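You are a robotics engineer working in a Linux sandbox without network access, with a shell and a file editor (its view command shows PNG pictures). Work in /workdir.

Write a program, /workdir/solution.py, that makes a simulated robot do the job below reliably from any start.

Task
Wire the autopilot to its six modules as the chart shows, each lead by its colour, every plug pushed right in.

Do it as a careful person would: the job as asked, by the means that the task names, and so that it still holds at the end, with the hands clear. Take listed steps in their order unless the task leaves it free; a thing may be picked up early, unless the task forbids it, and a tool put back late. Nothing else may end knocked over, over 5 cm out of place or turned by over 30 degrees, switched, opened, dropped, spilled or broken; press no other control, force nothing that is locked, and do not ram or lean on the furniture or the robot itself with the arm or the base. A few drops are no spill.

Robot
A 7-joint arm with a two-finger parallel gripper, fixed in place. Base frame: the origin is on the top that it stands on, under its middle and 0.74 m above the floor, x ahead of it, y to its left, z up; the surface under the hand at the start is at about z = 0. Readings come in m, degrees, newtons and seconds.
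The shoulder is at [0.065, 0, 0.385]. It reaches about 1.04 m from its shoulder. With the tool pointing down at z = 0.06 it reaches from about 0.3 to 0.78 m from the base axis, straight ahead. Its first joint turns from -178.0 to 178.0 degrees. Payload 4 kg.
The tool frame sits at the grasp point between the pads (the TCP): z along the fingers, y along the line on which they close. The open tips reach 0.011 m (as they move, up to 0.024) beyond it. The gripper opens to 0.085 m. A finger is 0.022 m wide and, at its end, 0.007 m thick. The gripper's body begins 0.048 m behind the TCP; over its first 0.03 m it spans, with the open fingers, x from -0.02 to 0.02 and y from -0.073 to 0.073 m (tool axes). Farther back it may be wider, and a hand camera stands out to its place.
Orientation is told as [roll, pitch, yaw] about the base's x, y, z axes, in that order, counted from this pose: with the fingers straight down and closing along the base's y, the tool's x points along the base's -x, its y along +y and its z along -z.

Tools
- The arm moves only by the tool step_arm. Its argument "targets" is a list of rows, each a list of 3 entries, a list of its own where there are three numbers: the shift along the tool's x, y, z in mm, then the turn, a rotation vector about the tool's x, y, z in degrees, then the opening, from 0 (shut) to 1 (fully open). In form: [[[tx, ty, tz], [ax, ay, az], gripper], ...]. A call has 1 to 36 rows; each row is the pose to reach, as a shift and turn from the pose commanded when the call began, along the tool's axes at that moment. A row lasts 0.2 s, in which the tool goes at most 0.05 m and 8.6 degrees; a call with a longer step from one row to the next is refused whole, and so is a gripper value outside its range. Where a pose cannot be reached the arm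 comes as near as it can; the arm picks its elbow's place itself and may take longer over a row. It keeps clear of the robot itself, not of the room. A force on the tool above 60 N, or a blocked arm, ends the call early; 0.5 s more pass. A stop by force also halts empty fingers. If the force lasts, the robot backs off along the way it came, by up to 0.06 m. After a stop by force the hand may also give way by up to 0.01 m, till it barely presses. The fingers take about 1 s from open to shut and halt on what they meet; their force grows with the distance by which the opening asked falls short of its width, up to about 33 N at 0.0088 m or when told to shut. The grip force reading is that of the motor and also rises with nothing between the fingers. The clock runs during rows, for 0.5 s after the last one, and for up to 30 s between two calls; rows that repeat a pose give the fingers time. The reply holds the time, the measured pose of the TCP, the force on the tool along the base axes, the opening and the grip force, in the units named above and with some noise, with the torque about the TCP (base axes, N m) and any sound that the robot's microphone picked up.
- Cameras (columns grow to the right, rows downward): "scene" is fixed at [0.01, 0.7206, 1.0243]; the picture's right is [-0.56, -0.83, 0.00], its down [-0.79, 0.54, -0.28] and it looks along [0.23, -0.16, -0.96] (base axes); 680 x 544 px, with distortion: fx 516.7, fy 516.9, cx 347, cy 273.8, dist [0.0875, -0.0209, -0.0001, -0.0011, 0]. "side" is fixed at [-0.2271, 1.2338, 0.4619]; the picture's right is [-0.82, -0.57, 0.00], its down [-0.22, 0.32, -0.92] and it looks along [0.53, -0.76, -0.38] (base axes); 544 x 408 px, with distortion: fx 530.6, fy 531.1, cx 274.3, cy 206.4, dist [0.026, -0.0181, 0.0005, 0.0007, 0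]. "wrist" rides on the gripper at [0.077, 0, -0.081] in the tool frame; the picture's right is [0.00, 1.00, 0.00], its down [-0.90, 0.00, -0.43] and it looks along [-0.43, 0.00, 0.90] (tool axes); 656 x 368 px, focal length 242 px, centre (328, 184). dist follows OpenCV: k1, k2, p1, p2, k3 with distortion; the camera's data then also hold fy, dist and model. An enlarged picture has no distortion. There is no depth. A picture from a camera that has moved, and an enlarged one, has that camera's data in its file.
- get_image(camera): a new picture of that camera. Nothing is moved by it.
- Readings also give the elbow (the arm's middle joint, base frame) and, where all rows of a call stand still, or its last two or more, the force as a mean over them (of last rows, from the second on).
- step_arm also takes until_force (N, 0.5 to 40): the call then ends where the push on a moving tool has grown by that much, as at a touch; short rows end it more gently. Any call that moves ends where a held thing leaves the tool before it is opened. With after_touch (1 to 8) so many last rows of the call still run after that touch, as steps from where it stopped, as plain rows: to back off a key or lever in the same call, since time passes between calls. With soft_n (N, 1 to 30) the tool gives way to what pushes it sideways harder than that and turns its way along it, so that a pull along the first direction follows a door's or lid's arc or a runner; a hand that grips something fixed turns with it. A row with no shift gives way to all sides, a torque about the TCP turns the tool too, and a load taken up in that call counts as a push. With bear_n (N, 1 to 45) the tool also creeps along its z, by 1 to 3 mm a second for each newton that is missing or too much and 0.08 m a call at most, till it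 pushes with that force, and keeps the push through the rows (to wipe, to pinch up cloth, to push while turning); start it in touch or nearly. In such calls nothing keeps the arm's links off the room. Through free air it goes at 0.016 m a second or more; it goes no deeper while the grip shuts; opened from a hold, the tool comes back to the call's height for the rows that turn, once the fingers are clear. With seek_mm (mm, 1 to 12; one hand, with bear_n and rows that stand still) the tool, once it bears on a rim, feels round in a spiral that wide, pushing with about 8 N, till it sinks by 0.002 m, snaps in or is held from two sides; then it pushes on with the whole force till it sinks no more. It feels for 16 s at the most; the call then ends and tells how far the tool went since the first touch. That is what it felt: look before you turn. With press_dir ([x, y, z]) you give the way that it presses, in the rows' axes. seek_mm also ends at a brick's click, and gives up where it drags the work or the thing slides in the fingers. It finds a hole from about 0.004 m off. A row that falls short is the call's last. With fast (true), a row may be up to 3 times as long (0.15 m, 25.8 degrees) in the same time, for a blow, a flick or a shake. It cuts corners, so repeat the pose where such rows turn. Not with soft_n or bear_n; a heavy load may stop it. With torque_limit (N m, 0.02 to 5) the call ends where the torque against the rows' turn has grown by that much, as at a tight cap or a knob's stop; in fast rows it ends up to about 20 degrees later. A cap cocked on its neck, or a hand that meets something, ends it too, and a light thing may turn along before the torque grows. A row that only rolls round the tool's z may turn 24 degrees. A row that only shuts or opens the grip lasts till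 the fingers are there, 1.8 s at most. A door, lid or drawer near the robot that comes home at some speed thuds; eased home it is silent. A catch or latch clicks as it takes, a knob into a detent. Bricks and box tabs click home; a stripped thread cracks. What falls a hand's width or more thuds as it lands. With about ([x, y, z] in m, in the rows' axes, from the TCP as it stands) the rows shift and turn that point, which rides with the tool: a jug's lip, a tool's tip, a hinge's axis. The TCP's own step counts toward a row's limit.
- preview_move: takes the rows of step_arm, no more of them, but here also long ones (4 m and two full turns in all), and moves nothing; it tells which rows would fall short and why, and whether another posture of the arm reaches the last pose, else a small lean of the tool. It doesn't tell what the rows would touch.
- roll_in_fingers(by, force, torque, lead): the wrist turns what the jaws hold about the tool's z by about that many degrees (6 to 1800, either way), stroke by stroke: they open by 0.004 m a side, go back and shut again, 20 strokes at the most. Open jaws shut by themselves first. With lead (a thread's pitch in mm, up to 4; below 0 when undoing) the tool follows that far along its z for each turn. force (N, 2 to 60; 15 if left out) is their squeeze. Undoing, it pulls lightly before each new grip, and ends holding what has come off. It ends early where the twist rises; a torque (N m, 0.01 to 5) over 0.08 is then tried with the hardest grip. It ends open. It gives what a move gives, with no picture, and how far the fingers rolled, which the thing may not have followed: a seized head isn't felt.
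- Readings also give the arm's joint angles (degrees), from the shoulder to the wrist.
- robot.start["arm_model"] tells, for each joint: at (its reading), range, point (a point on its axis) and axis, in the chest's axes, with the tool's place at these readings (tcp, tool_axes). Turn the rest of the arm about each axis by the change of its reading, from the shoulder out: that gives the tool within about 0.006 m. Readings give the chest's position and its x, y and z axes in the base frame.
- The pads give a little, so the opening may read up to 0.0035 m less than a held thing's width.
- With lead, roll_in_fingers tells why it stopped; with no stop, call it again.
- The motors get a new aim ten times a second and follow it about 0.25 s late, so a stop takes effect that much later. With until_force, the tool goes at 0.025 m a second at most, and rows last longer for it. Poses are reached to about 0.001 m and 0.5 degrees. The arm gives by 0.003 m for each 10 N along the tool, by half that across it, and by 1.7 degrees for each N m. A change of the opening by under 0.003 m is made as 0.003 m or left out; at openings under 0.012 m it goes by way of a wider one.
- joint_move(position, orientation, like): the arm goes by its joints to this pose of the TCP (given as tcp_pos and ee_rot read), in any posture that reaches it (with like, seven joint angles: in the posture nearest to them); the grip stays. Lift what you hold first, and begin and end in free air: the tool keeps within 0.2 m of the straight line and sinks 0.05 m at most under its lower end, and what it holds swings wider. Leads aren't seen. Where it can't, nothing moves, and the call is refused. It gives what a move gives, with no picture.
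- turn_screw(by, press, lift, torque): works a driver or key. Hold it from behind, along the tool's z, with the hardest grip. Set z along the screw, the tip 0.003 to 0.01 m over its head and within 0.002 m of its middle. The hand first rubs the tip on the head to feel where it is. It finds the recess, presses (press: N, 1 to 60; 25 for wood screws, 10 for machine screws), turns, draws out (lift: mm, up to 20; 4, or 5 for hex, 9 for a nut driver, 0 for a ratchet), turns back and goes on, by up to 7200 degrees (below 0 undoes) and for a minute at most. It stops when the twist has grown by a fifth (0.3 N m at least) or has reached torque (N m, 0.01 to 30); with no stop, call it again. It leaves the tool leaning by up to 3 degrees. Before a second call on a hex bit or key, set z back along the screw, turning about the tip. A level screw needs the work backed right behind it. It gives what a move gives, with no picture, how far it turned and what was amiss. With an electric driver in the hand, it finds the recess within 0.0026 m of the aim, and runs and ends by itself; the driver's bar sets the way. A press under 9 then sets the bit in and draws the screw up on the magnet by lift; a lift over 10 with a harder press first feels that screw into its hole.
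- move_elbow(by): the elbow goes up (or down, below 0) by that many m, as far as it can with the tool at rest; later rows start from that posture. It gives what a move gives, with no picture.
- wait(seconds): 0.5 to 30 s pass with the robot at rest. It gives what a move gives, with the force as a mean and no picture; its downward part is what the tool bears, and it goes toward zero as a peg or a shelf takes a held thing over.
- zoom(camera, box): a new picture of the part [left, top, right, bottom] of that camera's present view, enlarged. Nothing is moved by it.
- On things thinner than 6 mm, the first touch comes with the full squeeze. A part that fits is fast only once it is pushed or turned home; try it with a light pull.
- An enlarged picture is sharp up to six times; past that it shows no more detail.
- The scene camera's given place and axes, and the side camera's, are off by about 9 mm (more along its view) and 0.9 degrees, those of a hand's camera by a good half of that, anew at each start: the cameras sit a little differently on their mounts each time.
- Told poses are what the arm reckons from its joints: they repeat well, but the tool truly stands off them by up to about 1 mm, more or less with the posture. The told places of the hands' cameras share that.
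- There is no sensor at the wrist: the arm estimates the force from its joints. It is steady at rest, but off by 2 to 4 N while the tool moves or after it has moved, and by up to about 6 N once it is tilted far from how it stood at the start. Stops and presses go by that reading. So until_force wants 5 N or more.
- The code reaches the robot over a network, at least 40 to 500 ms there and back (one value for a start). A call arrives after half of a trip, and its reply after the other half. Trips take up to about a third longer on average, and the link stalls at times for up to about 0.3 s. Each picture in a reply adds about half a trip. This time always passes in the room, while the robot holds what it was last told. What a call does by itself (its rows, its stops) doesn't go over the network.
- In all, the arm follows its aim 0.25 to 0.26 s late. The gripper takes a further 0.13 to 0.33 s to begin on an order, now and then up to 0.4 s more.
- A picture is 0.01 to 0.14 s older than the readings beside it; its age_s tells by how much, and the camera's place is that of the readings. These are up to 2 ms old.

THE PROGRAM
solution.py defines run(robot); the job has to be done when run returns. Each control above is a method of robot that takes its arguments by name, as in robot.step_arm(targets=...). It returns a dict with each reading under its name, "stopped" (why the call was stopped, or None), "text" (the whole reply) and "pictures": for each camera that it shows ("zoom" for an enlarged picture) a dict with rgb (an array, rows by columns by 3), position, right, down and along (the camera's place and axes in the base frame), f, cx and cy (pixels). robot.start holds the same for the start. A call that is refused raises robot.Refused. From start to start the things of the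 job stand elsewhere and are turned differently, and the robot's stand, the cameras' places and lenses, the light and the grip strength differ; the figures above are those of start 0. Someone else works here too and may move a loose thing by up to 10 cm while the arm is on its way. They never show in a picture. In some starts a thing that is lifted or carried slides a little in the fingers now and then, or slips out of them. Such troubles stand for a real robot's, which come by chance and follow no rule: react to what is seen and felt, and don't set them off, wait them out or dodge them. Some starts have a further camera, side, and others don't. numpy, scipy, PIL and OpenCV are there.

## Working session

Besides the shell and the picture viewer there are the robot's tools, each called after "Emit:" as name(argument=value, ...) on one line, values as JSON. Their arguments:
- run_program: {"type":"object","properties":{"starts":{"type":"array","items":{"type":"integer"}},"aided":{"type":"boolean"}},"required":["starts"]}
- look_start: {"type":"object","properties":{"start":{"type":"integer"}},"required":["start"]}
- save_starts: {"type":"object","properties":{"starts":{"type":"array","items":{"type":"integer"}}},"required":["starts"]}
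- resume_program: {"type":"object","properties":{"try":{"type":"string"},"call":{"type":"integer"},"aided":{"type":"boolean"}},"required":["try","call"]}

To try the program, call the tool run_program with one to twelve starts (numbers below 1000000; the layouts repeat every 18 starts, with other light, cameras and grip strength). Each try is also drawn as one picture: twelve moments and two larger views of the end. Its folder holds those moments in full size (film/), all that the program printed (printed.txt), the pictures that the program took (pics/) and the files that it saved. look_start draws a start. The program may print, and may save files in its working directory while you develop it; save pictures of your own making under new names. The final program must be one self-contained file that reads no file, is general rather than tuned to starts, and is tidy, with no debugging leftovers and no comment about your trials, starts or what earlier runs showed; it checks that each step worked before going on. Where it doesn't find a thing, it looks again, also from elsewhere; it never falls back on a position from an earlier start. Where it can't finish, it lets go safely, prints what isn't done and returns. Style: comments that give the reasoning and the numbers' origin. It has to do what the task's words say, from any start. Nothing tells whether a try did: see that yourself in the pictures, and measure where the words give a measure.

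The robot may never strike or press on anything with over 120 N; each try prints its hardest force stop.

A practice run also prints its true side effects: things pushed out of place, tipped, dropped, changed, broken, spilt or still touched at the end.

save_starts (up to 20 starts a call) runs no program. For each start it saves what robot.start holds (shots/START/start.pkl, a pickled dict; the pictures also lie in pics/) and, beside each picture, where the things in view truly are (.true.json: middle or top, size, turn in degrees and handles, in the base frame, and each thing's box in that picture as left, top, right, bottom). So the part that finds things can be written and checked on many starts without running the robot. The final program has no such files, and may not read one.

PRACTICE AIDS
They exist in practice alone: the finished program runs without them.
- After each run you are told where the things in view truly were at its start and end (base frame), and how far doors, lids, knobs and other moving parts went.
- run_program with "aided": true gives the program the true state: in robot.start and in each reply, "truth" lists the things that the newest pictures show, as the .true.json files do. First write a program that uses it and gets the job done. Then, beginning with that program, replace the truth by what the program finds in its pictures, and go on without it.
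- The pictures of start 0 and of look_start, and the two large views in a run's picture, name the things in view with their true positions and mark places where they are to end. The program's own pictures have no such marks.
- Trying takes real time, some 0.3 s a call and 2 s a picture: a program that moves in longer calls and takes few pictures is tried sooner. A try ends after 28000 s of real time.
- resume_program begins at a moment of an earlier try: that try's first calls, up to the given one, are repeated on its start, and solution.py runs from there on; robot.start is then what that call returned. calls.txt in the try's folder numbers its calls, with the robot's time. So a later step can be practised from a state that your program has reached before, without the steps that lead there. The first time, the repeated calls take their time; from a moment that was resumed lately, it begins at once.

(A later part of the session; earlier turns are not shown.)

View /workdir/tmp/m0.png

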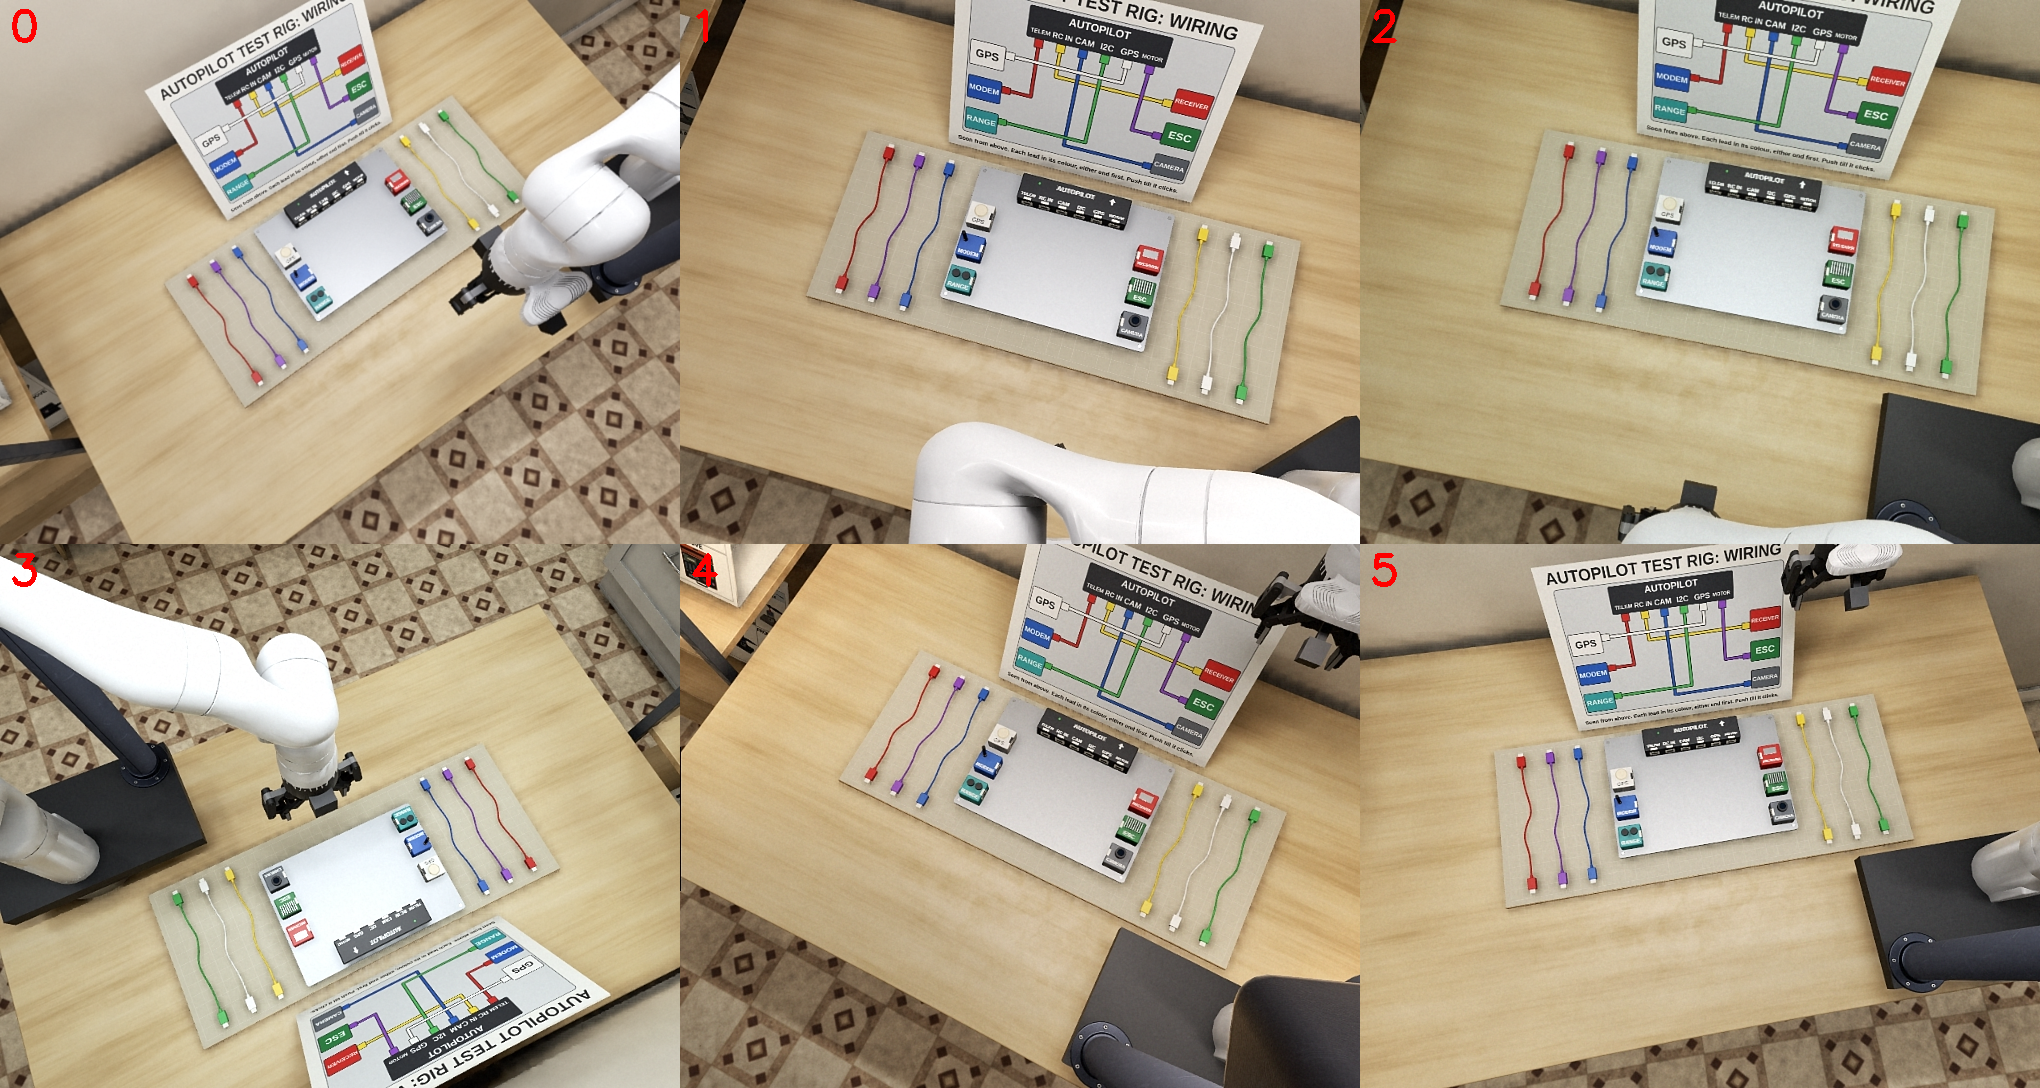

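View /workdir/tmp/m1.png

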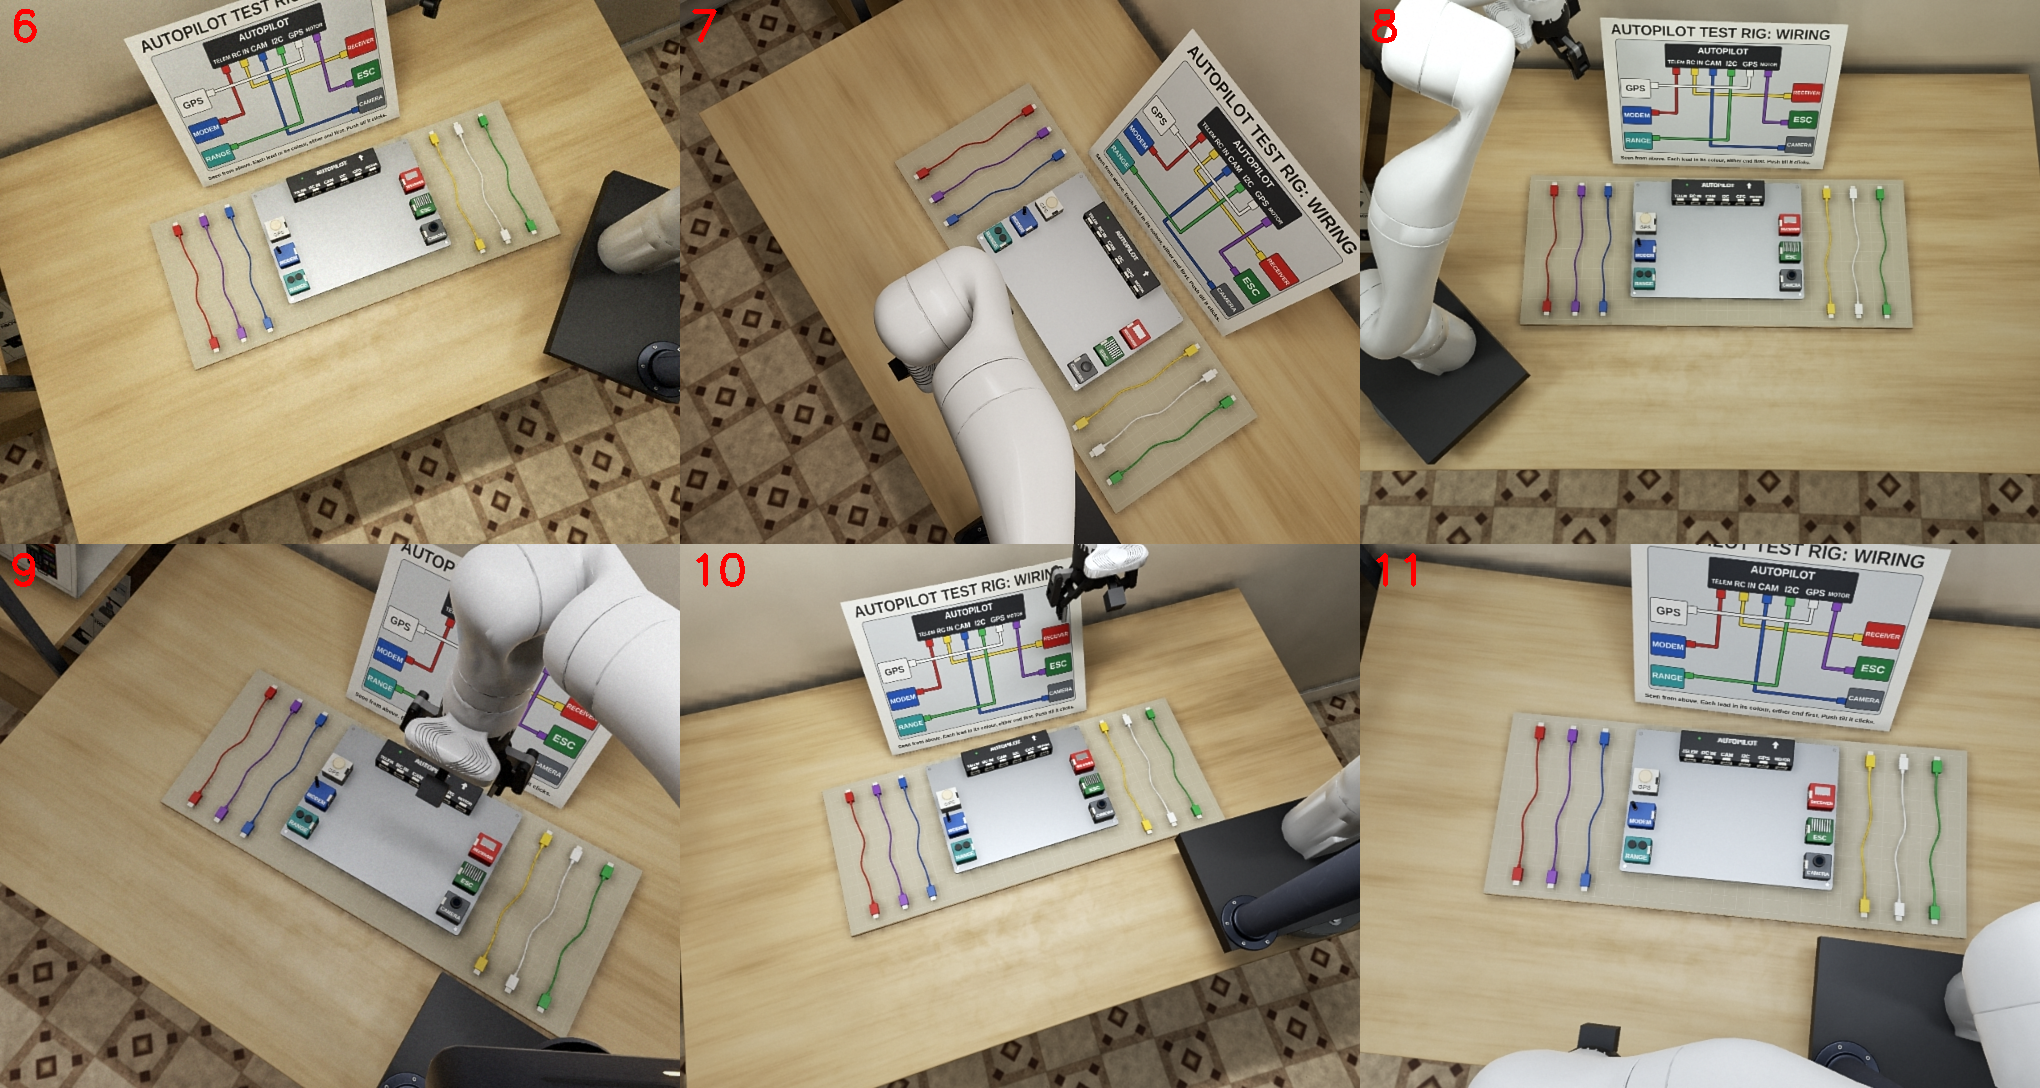

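View /workdir/tmp/m2.png

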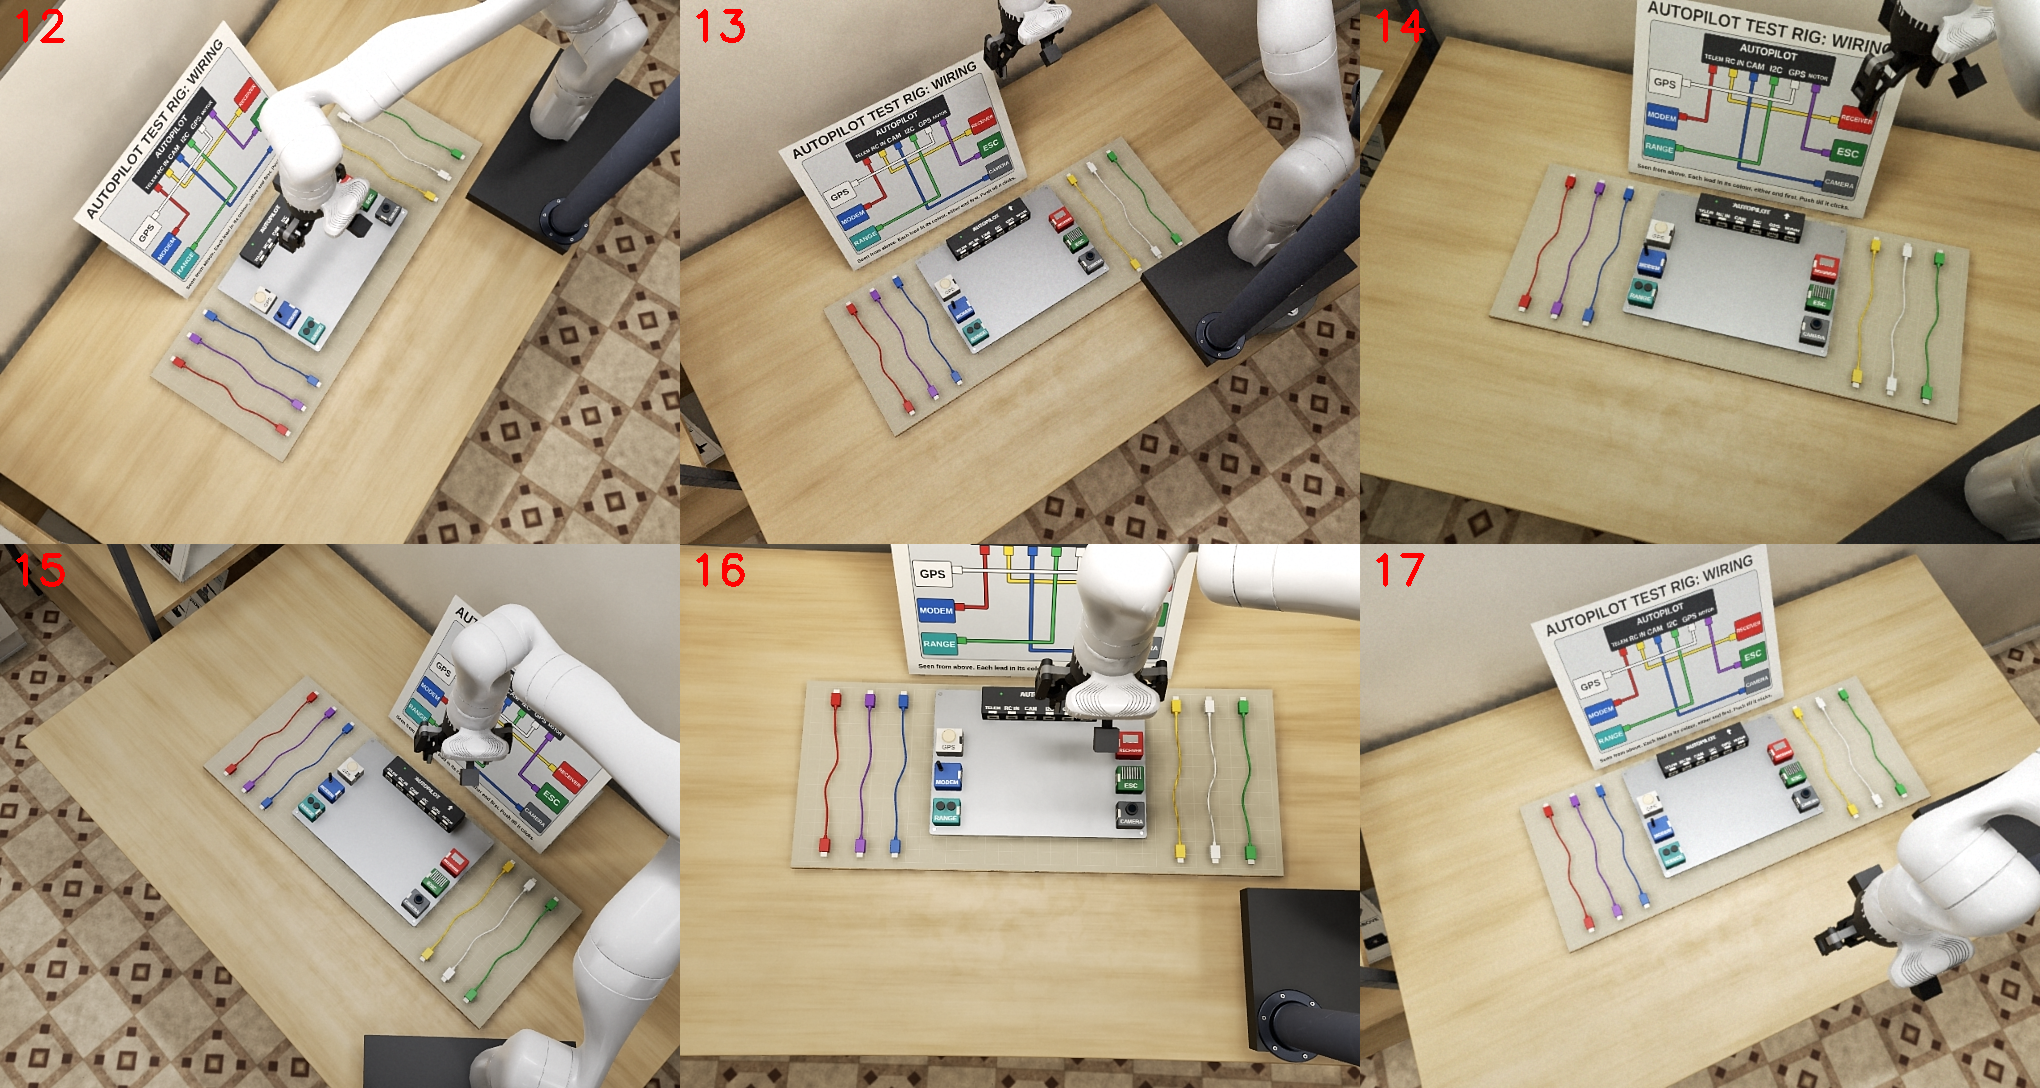

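```bash
cd /workdir; mkdir -p dev; cat > dev/base.py <<'EOF'
import numpy as np, cv2, pickle
from scipy.spatial.transform import Rotation as Rot
R0=np.diag([-1.,1,-1])
def Rof(rpy): return Rot.from_euler('xyz',rpy,degrees=True).as_matrix()@R0
class Arm:
    def __init__(s,robot):
        s.r=robot; s.last=robot.start; s.sync(); s.g=min(1,s.last['grip_width']/0.085); s.n=0
    def sync(s):
        s.p=np.array(s.last['tcp_pos'],float); s.R=Rof(s.last['ee_rot'])
    def go(s,p=None,R=None,g=None,step=0.03,dstep=8,hold=0,**kw):
        p=s.p if p is None else np.array(p,float); R=s.R if R is None else R; g=s.g if g is None else g
        rv=Rot.from_matrix(s.R.T@R).as_rotvec(); 
        n=max(1,int(np.ceil(np.linalg.norm(p-s.p)/step)),int(np.ceil(np.degrees(np.linalg.norm(rv))/dstep)))
        poses=[(s.p+(p-s.p)*k/n, s.R@Rot.from_rotvec(rv*k/n).as_matrix()) for k in range(1,n+1)]+[(p,R)]*hold
        while poses:
            ch,poses=poses[:36],poses[36:]
            rows=[[list(map(float,s.R.T@(q-s.p)*1000)),list(map(float,np.degrees(Rot.from_matrix(s.R.T@Q).as_rotvec()))),float(g)] for q,Q in ch]
            s.last=s.r.step_arm(targets=rows,**kw); s.p,s.R=ch[-1]; s.g=g
            L=s.last
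            print('go',np.round(s.p,4),'->',L['tcp_pos'],L['ee_rot'],'F',L['contact_force'],'w',L['grip_width'],L['finger_force'],'q',L['joint angles'],L['stopped'],list(L.get('pictures',{})))
            if L['stopped']: print(L['text']); s.sync(); break
        return s.last
    def save(s,name,pic):
        pickle.dump(dict(pic=pic,tcp=s.last['tcp_pos'],rot=s.last['ee_rot'],q=s.last['joint angles']),open(name+'.pkl','wb'))
    def pic(s,name,cam='wrist'):
        r=s.r.get_image(camera=cam); s.save(name,r['pictures'][cam]); return r
    def zoom(s,name,box,cam='wrist'):
        r=s.r.zoom(camera=cam,box=box); s.save(name,r['pictures']['zoom']); return r
EOF
cat > dev/e1.py <<'EOF'
def run(robot):
    a=Arm(robot)
    # start 4: rig centre y=0.40
    a.go([0.3,0.2,0.35],Rof([0,0,0]))
    print(a.last['text'])
    a.go([0.3,0.4,0.25])
    r=a.pic('a'); print(r['text'], r.keys())
    r=a.zoom('a1',[200,100,456,300]); print(r['text'], {k:v for k,v in r['pictures']['zoom'].items() if k!='rgb'}, r['pictures']['zoom']['rgb'].shape)
    a.go([0.36,0.4,0.08])
    a.pic('b')
    a.zoom('b1',[228,170,428,290])
    a.zoom('b2',[278,200,378,270])
    a.go([0.30,0.4,0.15])
    a.go([0.30,0.42,0.15],Rof([0,0,-90]))
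    a.go([0.26,0.3,0.09])
    a.pic('c')
    a.zoom('c1',[228,170,428,290])
    a.go([0.26,0.4,0.15])
    a.go([0.26,0.5,0.15],Rof([0,0,0]))
    a.go([0.26,0.5,0.15],Rof([0,0,90]))
    a.go([0.26,0.5,0.10])
    a.pic('d')
    a.zoom('d1',[228,170,428,290])
    a.go([0.26,0.5,0.2],Rof([0,0,0]))
    a.go([0.2,0.615,0.07])
    a.pic('e')
    a.zoom('e1',[268,140,388,240])
    a.go([0.44,0.615,0.09])
    a.pic('f')
    a.zoom('f1',[268,120,388,220])
    a.zoom('s',[250,50,600,330],'scene')
EOF
cat dev/base.py dev/e1.py > solution.py
```

```text
(no output)
```

Emit:
run_program(starts=[4], aided=true)

```text
start 4: the program ran to its end; ended at 31 s after 27 calls; force stops 0; side effects: none; picture: runs/002_start4/film.png
truly, at the start (base frame, m): red signal lead middle [0.3, 0.72, 0.011]; red plug middle [0.419, 0.72, 0.014], turned 90.0 degrees; red plug middle [0.18, 0.72, 0.014], turned 90.0 degrees; yellow signal lead middle [0.3, 0.185, 0.011]; yellow plug middle [0.419, 0.185, 0.014], turned 90.0 degrees; yellow plug middle [0.18, 0.185, 0.014], turned 90.0 degrees; blue signal lead middle [0.3, 0.615, 0.011]; blue plug middle [0.419, 0.615, 0.014], turned 90.0 degrees; blue plug middle [0.18, 0.615, 0.014], turned 90.0 degrees; green signal lead middle [0.3, 0.08, 0.011]; green plug middle [0.419, 0.08, 0.014], turned 90.0 degrees; green plug middle [0.18, 0.08, 0.014], turned 90.0 degrees; white signal lead middle [0.3, 0.133, 0.011]; white plug middle [0.419, 0.133, 0.014], turned 90.0 degrees; white plug middle [0.18, 0.133, 0.014], turned 90.0 degrees; purple signal lead middle [0.3, 0.667, 0.011]
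truly, at the end (base frame, m): red signal lead middle [0.3, 0.72, 0.011]; red plug middle [0.419, 0.72, 0.014], turned 90.0 degrees; red plug middle [0.18, 0.72, 0.014], turned 90.0 degrees; yellow signal lead middle [0.3, 0.185, 0.011]; yellow plug middle [0.419, 0.185, 0.014], turned 90.0 degrees; yellow plug middle [0.18, 0.185, 0.014], turned 90.0 degrees; blue signal lead middle [0.3, 0.615, 0.011]; blue plug middle [0.419, 0.615, 0.014], turned 90.0 degrees; blue plug middle [0.18, 0.615, 0.014], turned 90.0 degrees; green signal lead middle [0.3, 0.08, 0.011]; green plug middle [0.419, 0.08, 0.014], turned 90.0 degrees; green plug middle [0.18, 0.08, 0.014], turned 90.0 degrees; white signal lead middle [0.3, 0.133, 0.011]; white plug middle [0.419, 0.133, 0.014], turned 90.0 degrees; white plug middle [0.18, 0.133, 0.014], turned 90.0 degrees; purple signal lead middle [0.3, 0.667, 0.011]
12, -0.16]
grip_width: 0.0852
finger_force: 0.1
joint angles: [-3.9, 8.2, -48.8, 111.8, 7.3, 62.7, 132.1]
elbow: [0.115, -0.011, 0.802]
joints allow a turn about the tool's z of: [310.0, -120.0]
chest position: [-0.0001, -0.0, 0.3847]
chest axes: [[1.0, 0.0, 0.0], [0.0, 1.0, 0.0], [0.0, 0.0, 1.0]]
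go [0.3  0.4  0.25] -> [0.2996, 0.4, 0.2493] [-0.2, 0.0, 0.1] F [1.7, -2.1, -1.0] w 0.0852 0.0 q [33.8, 37.2, -40.1, 94.8, 27.3, 58.3, 97.1] None []
taken dict_keys(['stopped', 'text', 'taken', 'truth', 'pictures'])
1.84 times; it has an f, cx and cy of its own {'position': array([0.2231, 0.4001, 0.3308]), 'right': array([-1.3e-03,  1.0e+00, -4.0e-04]), 'down': array([0.9015, 0.0014, 0.4328]), 'along': array([ 4.328e-01,  3.000e-04, -9.015e-01]), 'f': 444.3, 'cx': 328.0, 'cy': 154.6, 'age_s': 0.102} (368, 656, 3)
go [0.36 0.4  0.08] -> [0.3601, 0.3997, 0.0793] [0.0, 0.0, 0.1] F [0.6, 0.4, -0.2] w 0.0852 0.0 q [34.9, 55.6, -30.0, 94.8, 39.3, 40.6, 95.2] None []
go [0.3  0.4  0.15] -> [0.2998, 0.3993, 0.1497] [0.1, -0.2, 0.1] F [0.5, -1.4, -1.5] w 0.0852 0.0 q [37.4, 45.7, -34.1, 100.9, 35.2, 44.4, 90.7] None []
go [0.3  0.42 0.15] -> [0.2998, 0.4206, 0.1502] [0.0, 0.1, -90.2] F [0.3, -0.3, 0.4] w 0.0852 0.1 q [53.6, 42.4, -10.1, 97.5, 10.3, 40.9, 20.8] None []
go [0.26 0.3  0.09] -> [0.2598, 0.299, 0.0902] [-0.1, 0.2, -90.1] F [0.6, 0.3, -0.2] w 0.0852 0.0 q [51.4, 41.3, -6.2, 123.5, 14.7, 15.8, 19.7] None []
go [0.26 0.4  0.15] -> [0.2598, 0.4006, 0.1506] [-0.1, 0.0, -90.0] F [0.0, -0.1, -2.7] w 0.0852 0.1 q [57.3, 39.2, -8.9, 105.0, 9.3, 36.6, 18.3] None []
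go [0.26 0.5  0.15] -> [0.2607, 0.4996, 0.1494] [-0.1, 0.3, 0.1] F [0.6, -0.1, -0.7] w 0.0852 0.1 q [49.5, 52.3, -33.3, 84.6, 32.5, 53.2, 87.7] None []
go [0.26 0.5  0.15] -> [0.2604, 0.4997, 0.1492] [0.2, 0.0, 90.1] F [-1.3, -2.1, 0.0] w 0.0852 0.0 q [40.8, 59.7, -53.1, 84.4, 51.2, 62.1, 165.2] None []
go [0.26 0.5  0.1 ] -> [0.2599, 0.4999, 0.0992] [0.2, 0.0, 90.0] F [2.2, -0.1, -0.5] w 0.0852 0.0 q [42.1, 63.9, -50.0, 85.4, 54.5, 57.2, 163.0] None []
go [0.26 0.5  0.2 ] -> [0.2603, 0.5002, 0.2001] [0.2, -0.1, -0.3] F [1.2, -0.2, -1.5] w 0.0852 0.0 q [48.6, 48.0, -35.6, 82.9, 30.5, 58.7, 88.6] None []
go [0.2   0.615 0.07 ] -> [0.2002, 0.6152, 0.0691] [-0.2, 0.0, -0.2] F [0.2, -1.9, 0.0] w 0.0852 0.1 q [64.4, 68.6, -30.6, 61.3, 33.9, 58.3, 83.7] None []
go [0.44  0.615 0.09 ] -> [0.4399, 0.6143, 0.0897] [0.0, 0.2, -0.1] F [0.2, -0.3, -1.1] w 0.0852 0.1 q [53.7, 82.1, -32.0, 20.1, 31.9, 80.9, 115.6] None []
```

```bash
cd /workdir; ls -R runs/002_start4; cat runs/002_start4/calls.txt; head -40 runs/002_start4/printed.txt
```

```text
runs/002_start4:
a.pkl
a1.pkl
b.pkl
b1.pkl
b2.pkl
c.pkl
c1.pkl
calls.txt
d.pkl
d1.pkl
e.pkl
e1.pkl
f.pkl
f1.pkl
film
film.png
pics
printed.txt
s.pkl
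solution.py

runs/002_start4/film:
00_0s.png
01_7s.png
02_7s.png
03_12s.png
04_12s.png
05_18s.png
06_18s.png
07_26s.png
08_26s.png
09_31s.png
10_31s.png
11_31s.png

runs/002_start4/pics:
000_scene.json
000_scene.png
000_side.json
000_side.png
000_wrist.json
000_wrist.png
003_wrist.json
003_wrist.png
004_zoom.json
004_zoom.png
007_wrist.json
007_wrist.png
008_zoom.json
008_zoom.png
009_zoom.json
009_zoom.png
014_wrist.json
014_wrist.png
015_zoom.json
015_zoom.png
021_wrist.json
021_wrist.png
022_zoom.json
022_zoom.png
026_wrist.json
026_wrist.png
027_zoom.json
027_zoom.png
029_wrist.json
029_wrist.png
030_zoom.json
030_zoom.png
032_zoom.json
032_zoom.png
1 2.2 s step_arm
2 4.4 s step_arm
3 4.6 s get_image
4 4.8 s zoom
5 6.9 s step_arm
6 7.0 s get_image
7 7.2 s zoom
8 7.4 s zoom
9 8.9 s step_arm
10 11.9 s step_arm
11 13.5 s step_arm
12 13.7 s get_image
13 13.9 s zoom
14 15.4 s step_arm
15 18.4 s step_arm
16 21.5 s step_arm
17 22.5 s step_arm
18 22.6 s get_image
19 22.8 s zoom
20 25.9 s step_arm
21 28.0 s step_arm
22 28.1 s get_image
23 28.3 s zoom
24 30.8 s step_arm
25 30.9 s get_image
26 31.1 s zoom
27 31.3 s zoom
go [0.3  0.2  0.35] -> [0.2995, 0.2003, 0.3501] [-0.1, -0.3, 0.1] F [0.6, -0.4, -0.3] w 0.0852 0.1 q [-3.9, 8.2, -48.8, 111.8, 7.3, 62.7, 132.1] None []
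time_s: 2.2
tcp_pos: [0.2995, 0.2003, 0.3501]
ee_rot: [-0.1, -0.3, 0.1]
contact_force: [0.6, -0.4, -0.3]
wrist_torque: [-0.03, 0.12, -0.16]
grip_width: 0.0852
finger_force: 0.1
joint angles: [-3.9, 8.2, -48.8, 111.8, 7.3, 62.7, 132.1]
elbow: [0.115, -0.011, 0.802]
joints allow a turn about the tool's z of: [310.0, -120.0]
chest position: [-0.0001, -0.0, 0.3847]
chest axes: [[1.0, 0.0, 0.0], [0.0, 1.0, 0.0], [0.0, 0.0, 1.0]]
go [0.3  0.4  0.25] -> [0.2996, 0.4, 0.2493] [-0.2, 0.0, 0.1] F [1.7, -2.1, -1.0] w 0.0852 0.0 q [33.8, 37.2, -40.1, 94.8, 27.3, 58.3, 97.1] None []
taken dict_keys(['stopped', 'text', 'taken', 'truth', 'pictures'])
1.84 times; it has an f, cx and cy of its own {'position': array([0.2231, 0.4001, 0.3308]), 'right': array([-1.3e-03,  1.0e+00, -4.0e-04]), 'down': array([0.9015, 0.0014, 0.4328]), 'along': array([ 4.328e-01,  3.000e-04, -9.015e-01]), 'f': 444.3, 'cx': 328.0, 'cy': 154.6, 'age_s': 0.102} (368, 656, 3)
go [0.36 0.4  0.08] -> [0.3601, 0.3997, 0.0793] [0.0, 0.0, 0.1] F [0.6, 0.4, -0.2] w 0.0852 0.0 q [34.9, 55.6, -30.0, 94.8, 39.3, 40.6, 95.2] None []
go [0.3  0.4  0.15] -> [0.2998, 0.3993, 0.1497] [0.1, -0.2, 0.1] F [0.5, -1.4, -1.5] w 0.0852 0.0 q [37.4, 45.7, -34.1, 100.9, 35.2, 44.4, 90.7] None []
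go [0.3  0.42 0.15] -> [0.2998, 0.4206, 0.1502] [0.0, 0.1, -90.2] F [0.3, -0.3, 0.4] w 0.0852 0.1 q [53.6, 42.4, -10.1, 97.5, 10.3, 40.9, 20.8] None []
go [0.26 0.3  0.09] -> [0.2598, 0.299, 0.0902] [-0.1, 0.2, -90.1] F [0.6, 0.3, -0.2] w 0.0852 0.0 q [51.4, 41.3, -6.2, 123.5, 14.7, 15.8, 19.7] None []
go [0.26 0.4  0.15] -> [0.2598, 0.4006, 0.1506] [-0.1, 0.0, -90.0] F [0.0, -0.1, -2.7] w 0.0852 0.1 q [57.3, 39.2, -8.9, 105.0, 9.3, 36.6, 18.3] None []
go [0.26 0.5  0.15] -> [0.2607, 0.4996, 0.1494] [-0.1, 0.3, 0.1] F [0.6, -0.1, -0.7] w 0.0852 0.1 q [49.5, 52.3, -33.3, 84.6, 32.5, 53.2, 87.7] None []
go [0.26 0.5  0.15] -> [0.2604, 0.4997, 0.1492] [0.2, 0.0, 90.1] F [-1.3, -2.1, 0.0] w 0.0852 0.0 q [40.8, 59.7, -53.1, 84.4, 51.2, 62.1, 165.2] None []
go [0.26 0.5  0.1 ] -> [0.2599, 0.4999, 0.0992] [0.2, 0.0, 90.0] F [2.2, -0.1, -0.5] w 0.0852 0.0 q [42.1, 63.9, -50.0, 85.4, 54.5, 57.2, 163.0] None []
go [0.26 0.5  0.2 ] -> [0.2603, 0.5002, 0.2001] [0.2, -0.1, -0.3] F [1.2, -0.2, -1.5] w 0.0852 0.0 q [48.6, 48.0, -35.6, 82.9, 30.5, 58.7, 88.6] None []
go [0.2   0.615 0.07 ] -> [0.2002, 0.6152, 0.0691] [-0.2, 0.0, -0.2] F [0.2, -1.9, 0.0] w 0.0852 0.1 q [64.4, 68.6, -30.6, 61.3, 33.9, 58.3, 83.7] None []
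go [0.44  0.615 0.09 ] -> [0.4399, 0.6143, 0.0897] [0.0, 0.2, -0.1] F [0.2, -0.3, -1.1] w 0.0852 0.1 q [53.7, 82.1, -32.0, 20.1, 31.9, 80.9, 115.6] None []
```

```bash
cd /workdir; cat > dev/mont.py <<'EOF'
import sys,glob,cv2,numpy as np,os
def mont(files,out,cols=3,size=None):
    ims=[]
    for f in files:
        im=cv2.imread(f) if isinstance(f,str) else f
        if size: im=cv2.resize(im,size,interpolation=cv2.INTER_AREA)
        if isinstance(f,str): cv2.putText(im,os.path.basename(f)[:-4],(4,16),0,.55,(255,0,255),2)
        ims.append(im)
    H=max(i.shape[0] for i in ims);W=max(i.shape[1] for i in ims)
    rows=(len(ims)+cols-1)//cols
    M=np.zeros((rows*H,cols*W,3),np.uint8)
    for k,im in enumerate(ims):
        r,c=divmod(k,cols); M[r*H:r*H+im.shape[0],c*W:c*W+im.shape[1]]=im
    cv2.imwrite(out,M)
if __name__=='__main__':
    mont(sys.argv[3:],sys.argv[1],int(sys.argv[2]))
EOF
cd runs/002_start4/pics; python3 /workdir/dev/mont.py /workdir/tmp/a.png 3 00[3-9]*.png 01*.png 02*.png 030*.png
```

```text
(no output)
```

View /workdir/tmp/a.png

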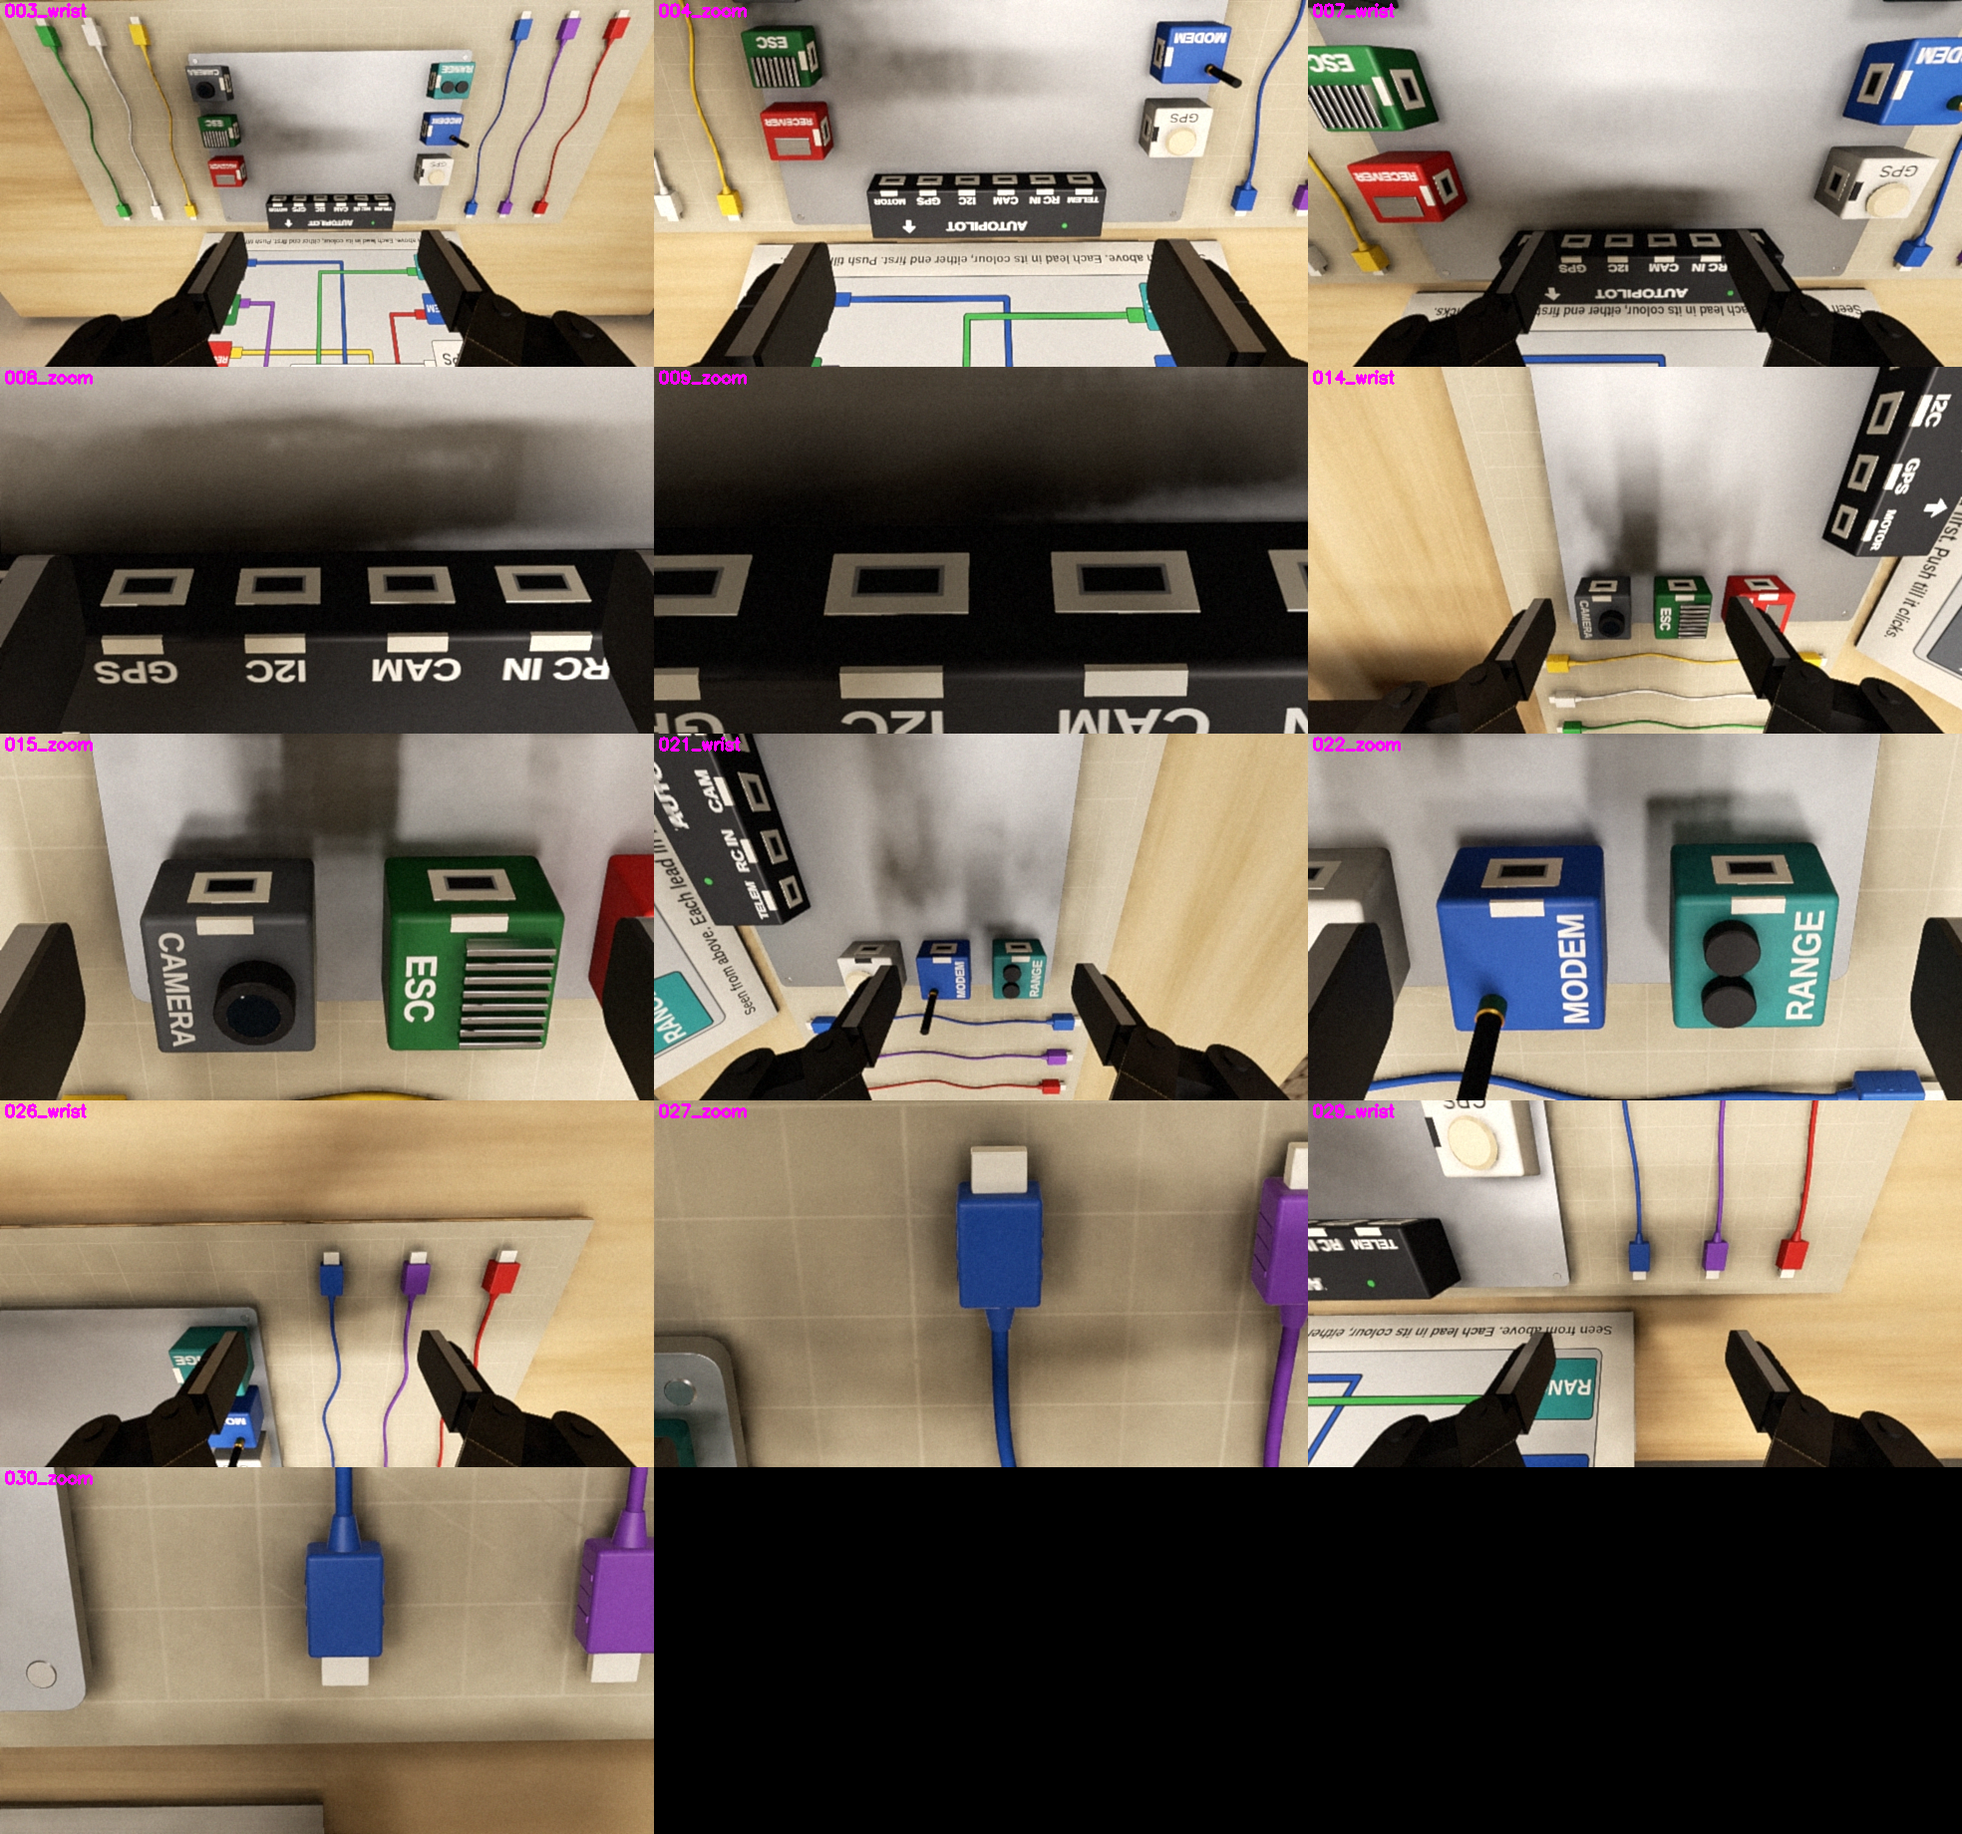

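View /workdir/runs/002_start4/pics/032_zoom.png

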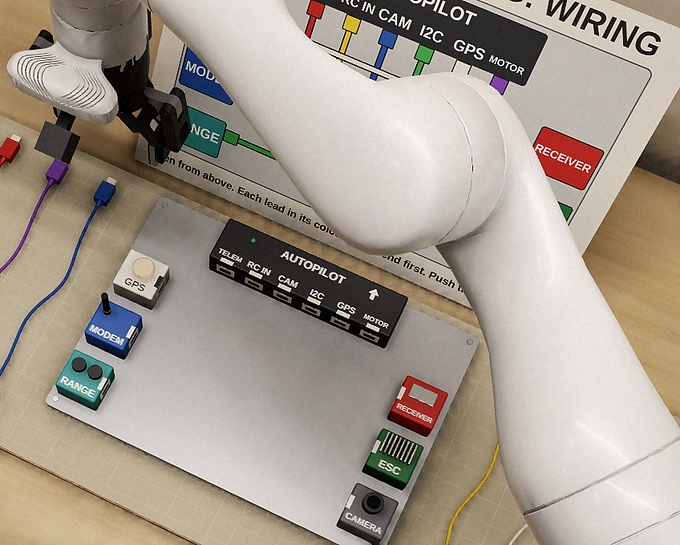

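```bash
cd /workdir; cat > dev/geo.py <<'EOF'
import pickle,numpy as np,cv2
def load(f): return pickle.load(open(f,'rb'))
def ray(p,u,v):
    d=np.array(p['along'])+np.array(p['right'])*(u-p['cx'])/p['f']+np.array(p['down'])*(v-p['cy'])/p['f']
    return np.array(p['position']),d/np.linalg.norm(d)
def onz(p,u,v,z):
    o,d=ray(p,u,v); return o+d*(z-o[2])/d[2]
def tri(obs):
    A=np.zeros((3,3));b=np.zeros(3)
    for p,u,v in obs:
        o,d=ray(p,u,v);M=np.eye(3)-np.outer(d,d);A+=M;b+=M@o
    X=np.linalg.solve(A,b)
    return X,[round(1000*np.linalg.norm(np.cross(X-ray(p,u,v)[0],ray(p,u,v)[1])),2) for p,u,v in obs]
EOF
cat > tmp/t1.py <<'EOF'
import sys; sys.path.insert(0,'dev')
from geo import *
np.set_printoptions(precision=4,suppress=True)
P={k:load(f'runs/002_start4/{k}.pkl')['pic'] for k in 'a a1 b b1 b2 c c1 d d1 e e1 f f1'.split()}
print('I2C',tri([(P['a1'],972-656,181),(P['b1'],279,587-368),(P['c'],1890-1312,414-368)]))
print('CAM',tri([(P['a1'],1010-656,180),(P['b1'],412,586-368),(P['d'],760-656,793-736)]))
print('TELEM',tri([(P['a1'],1086-656,179),(P['d'],794-656,893-736)]))
print('MOTOR',tri([(P['a1'],895-656,181),(P['c'],1850-1312,523-368)]))
print('ESC',tri([(P['b'],1416-1312,90),(P['c1'],472,886-736),(P['a1'],815-656,58)]))
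print('MODEM',tri([(P['b'],1880-1312,82),(P['d1'],1526-1312,873-736),(P['a1'],1161-656,54)]))
print('RECV',tri([(P['b'],1450-1312,186),(P['c'],1760-1312,584-368)]))
print('GPS',tri([(P['b'],1842-1312,183),(P['d'],876-656,953-736)]))
print('tab I2C',tri([(P['a1'],971-656,193),(P['b1'],276,645-368),(P['c'],1930-1312,412-368)]))
print('tab ESC',tri([(P['b'],1394-1312,90),(P['c1'],476,926-736)]))
print('antenna',tri([(P['d'],927-656,1036-736),(P['a1'],1243-656,84)]))
print('plate corners',tri([(P['a'],473,51),(P['e'],254,1313-1104)]),tri([(P['a1'],1186-656,221),(P['f'],1574-1312,1287-1104)]))
print('mat corner',onz(P['e'],594,1223-1104,0.009),onz(P['f'],1845-1312,1296-1104,0.009))
print('plug',[onz(P['e1'],u-656,v-1104,0.019) for u,v in [(960,1186),(1045,1186),(962,1311),(1044,1311)]],[onz(P['e1'],u-656,v-1104,0.0165) for u,v in [(974,1152),(1030,1152)]])
print('chart', onz(P['f'],1638-1312,1315-1104,0.009))
EOF
python3 tmp/t1.py
```

```text
I2C (array([0.3953, 0.3888, 0.0218]), [np.float64(1.93), np.float64(0.57), np.float64(1.39)])
CAM (array([0.391 , 0.4188, 0.0247]), [np.float64(2.08), np.float64(1.46), np.float64(3.16)])
TELEM (array([0.3975, 0.4819, 0.0137]), [np.float64(1.28), np.float64(1.28)])
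MOTOR (array([0.39  , 0.3299, 0.0298]), [np.float64(1.56), np.float64(1.56)])
ESC (array([0.2935, 0.2848, 0.0306]), [np.float64(1.56), np.float64(2.19), np.float64(1.35)])
MODEM (array([0.2894, 0.5193, 0.0306]), [np.float64(0.64), np.float64(1.78), np.float64(2.17)])
RECV (array([0.3523, 0.2749, 0.017 ]), [np.float64(1.17), np.float64(1.17)])
GPS (array([0.3488, 0.5312, 0.0168]), [np.float64(1.96), np.float64(1.96)])
tab I2C (array([0.3945, 0.3887, 0.0421]), [np.float64(1.88), np.float64(0.26), np.float64(2.13)])
tab ESC (array([0.2946, 0.2688, 0.0252]), [np.float64(1.68), np.float64(1.68)])
antenna (array([0.2973, 0.553 , 0.076 ]), [np.float64(1.61), np.float64(1.61)])
plate corners (array([0.2052, 0.5661, 0.015 ]), [np.float64(0.28), np.float64(0.28)]) (array([0.4343, 0.5692, 0.0198]), [np.float64(0.47), np.float64(0.47)])
mat corner [0.1492 0.7671 0.009 ] [0.448  0.7696 0.009 ]
plug [array([0.1721, 0.6112, 0.019 ]), array([0.1722, 0.6246, 0.019 ]), array([0.1945, 0.6112, 0.019 ]), array([0.1945, 0.625 , 0.019 ])] [array([0.1674, 0.6134, 0.0165]), array([0.1674, 0.6222, 0.0165])]
chart [0.4644 0.6131 0.009 ]
```

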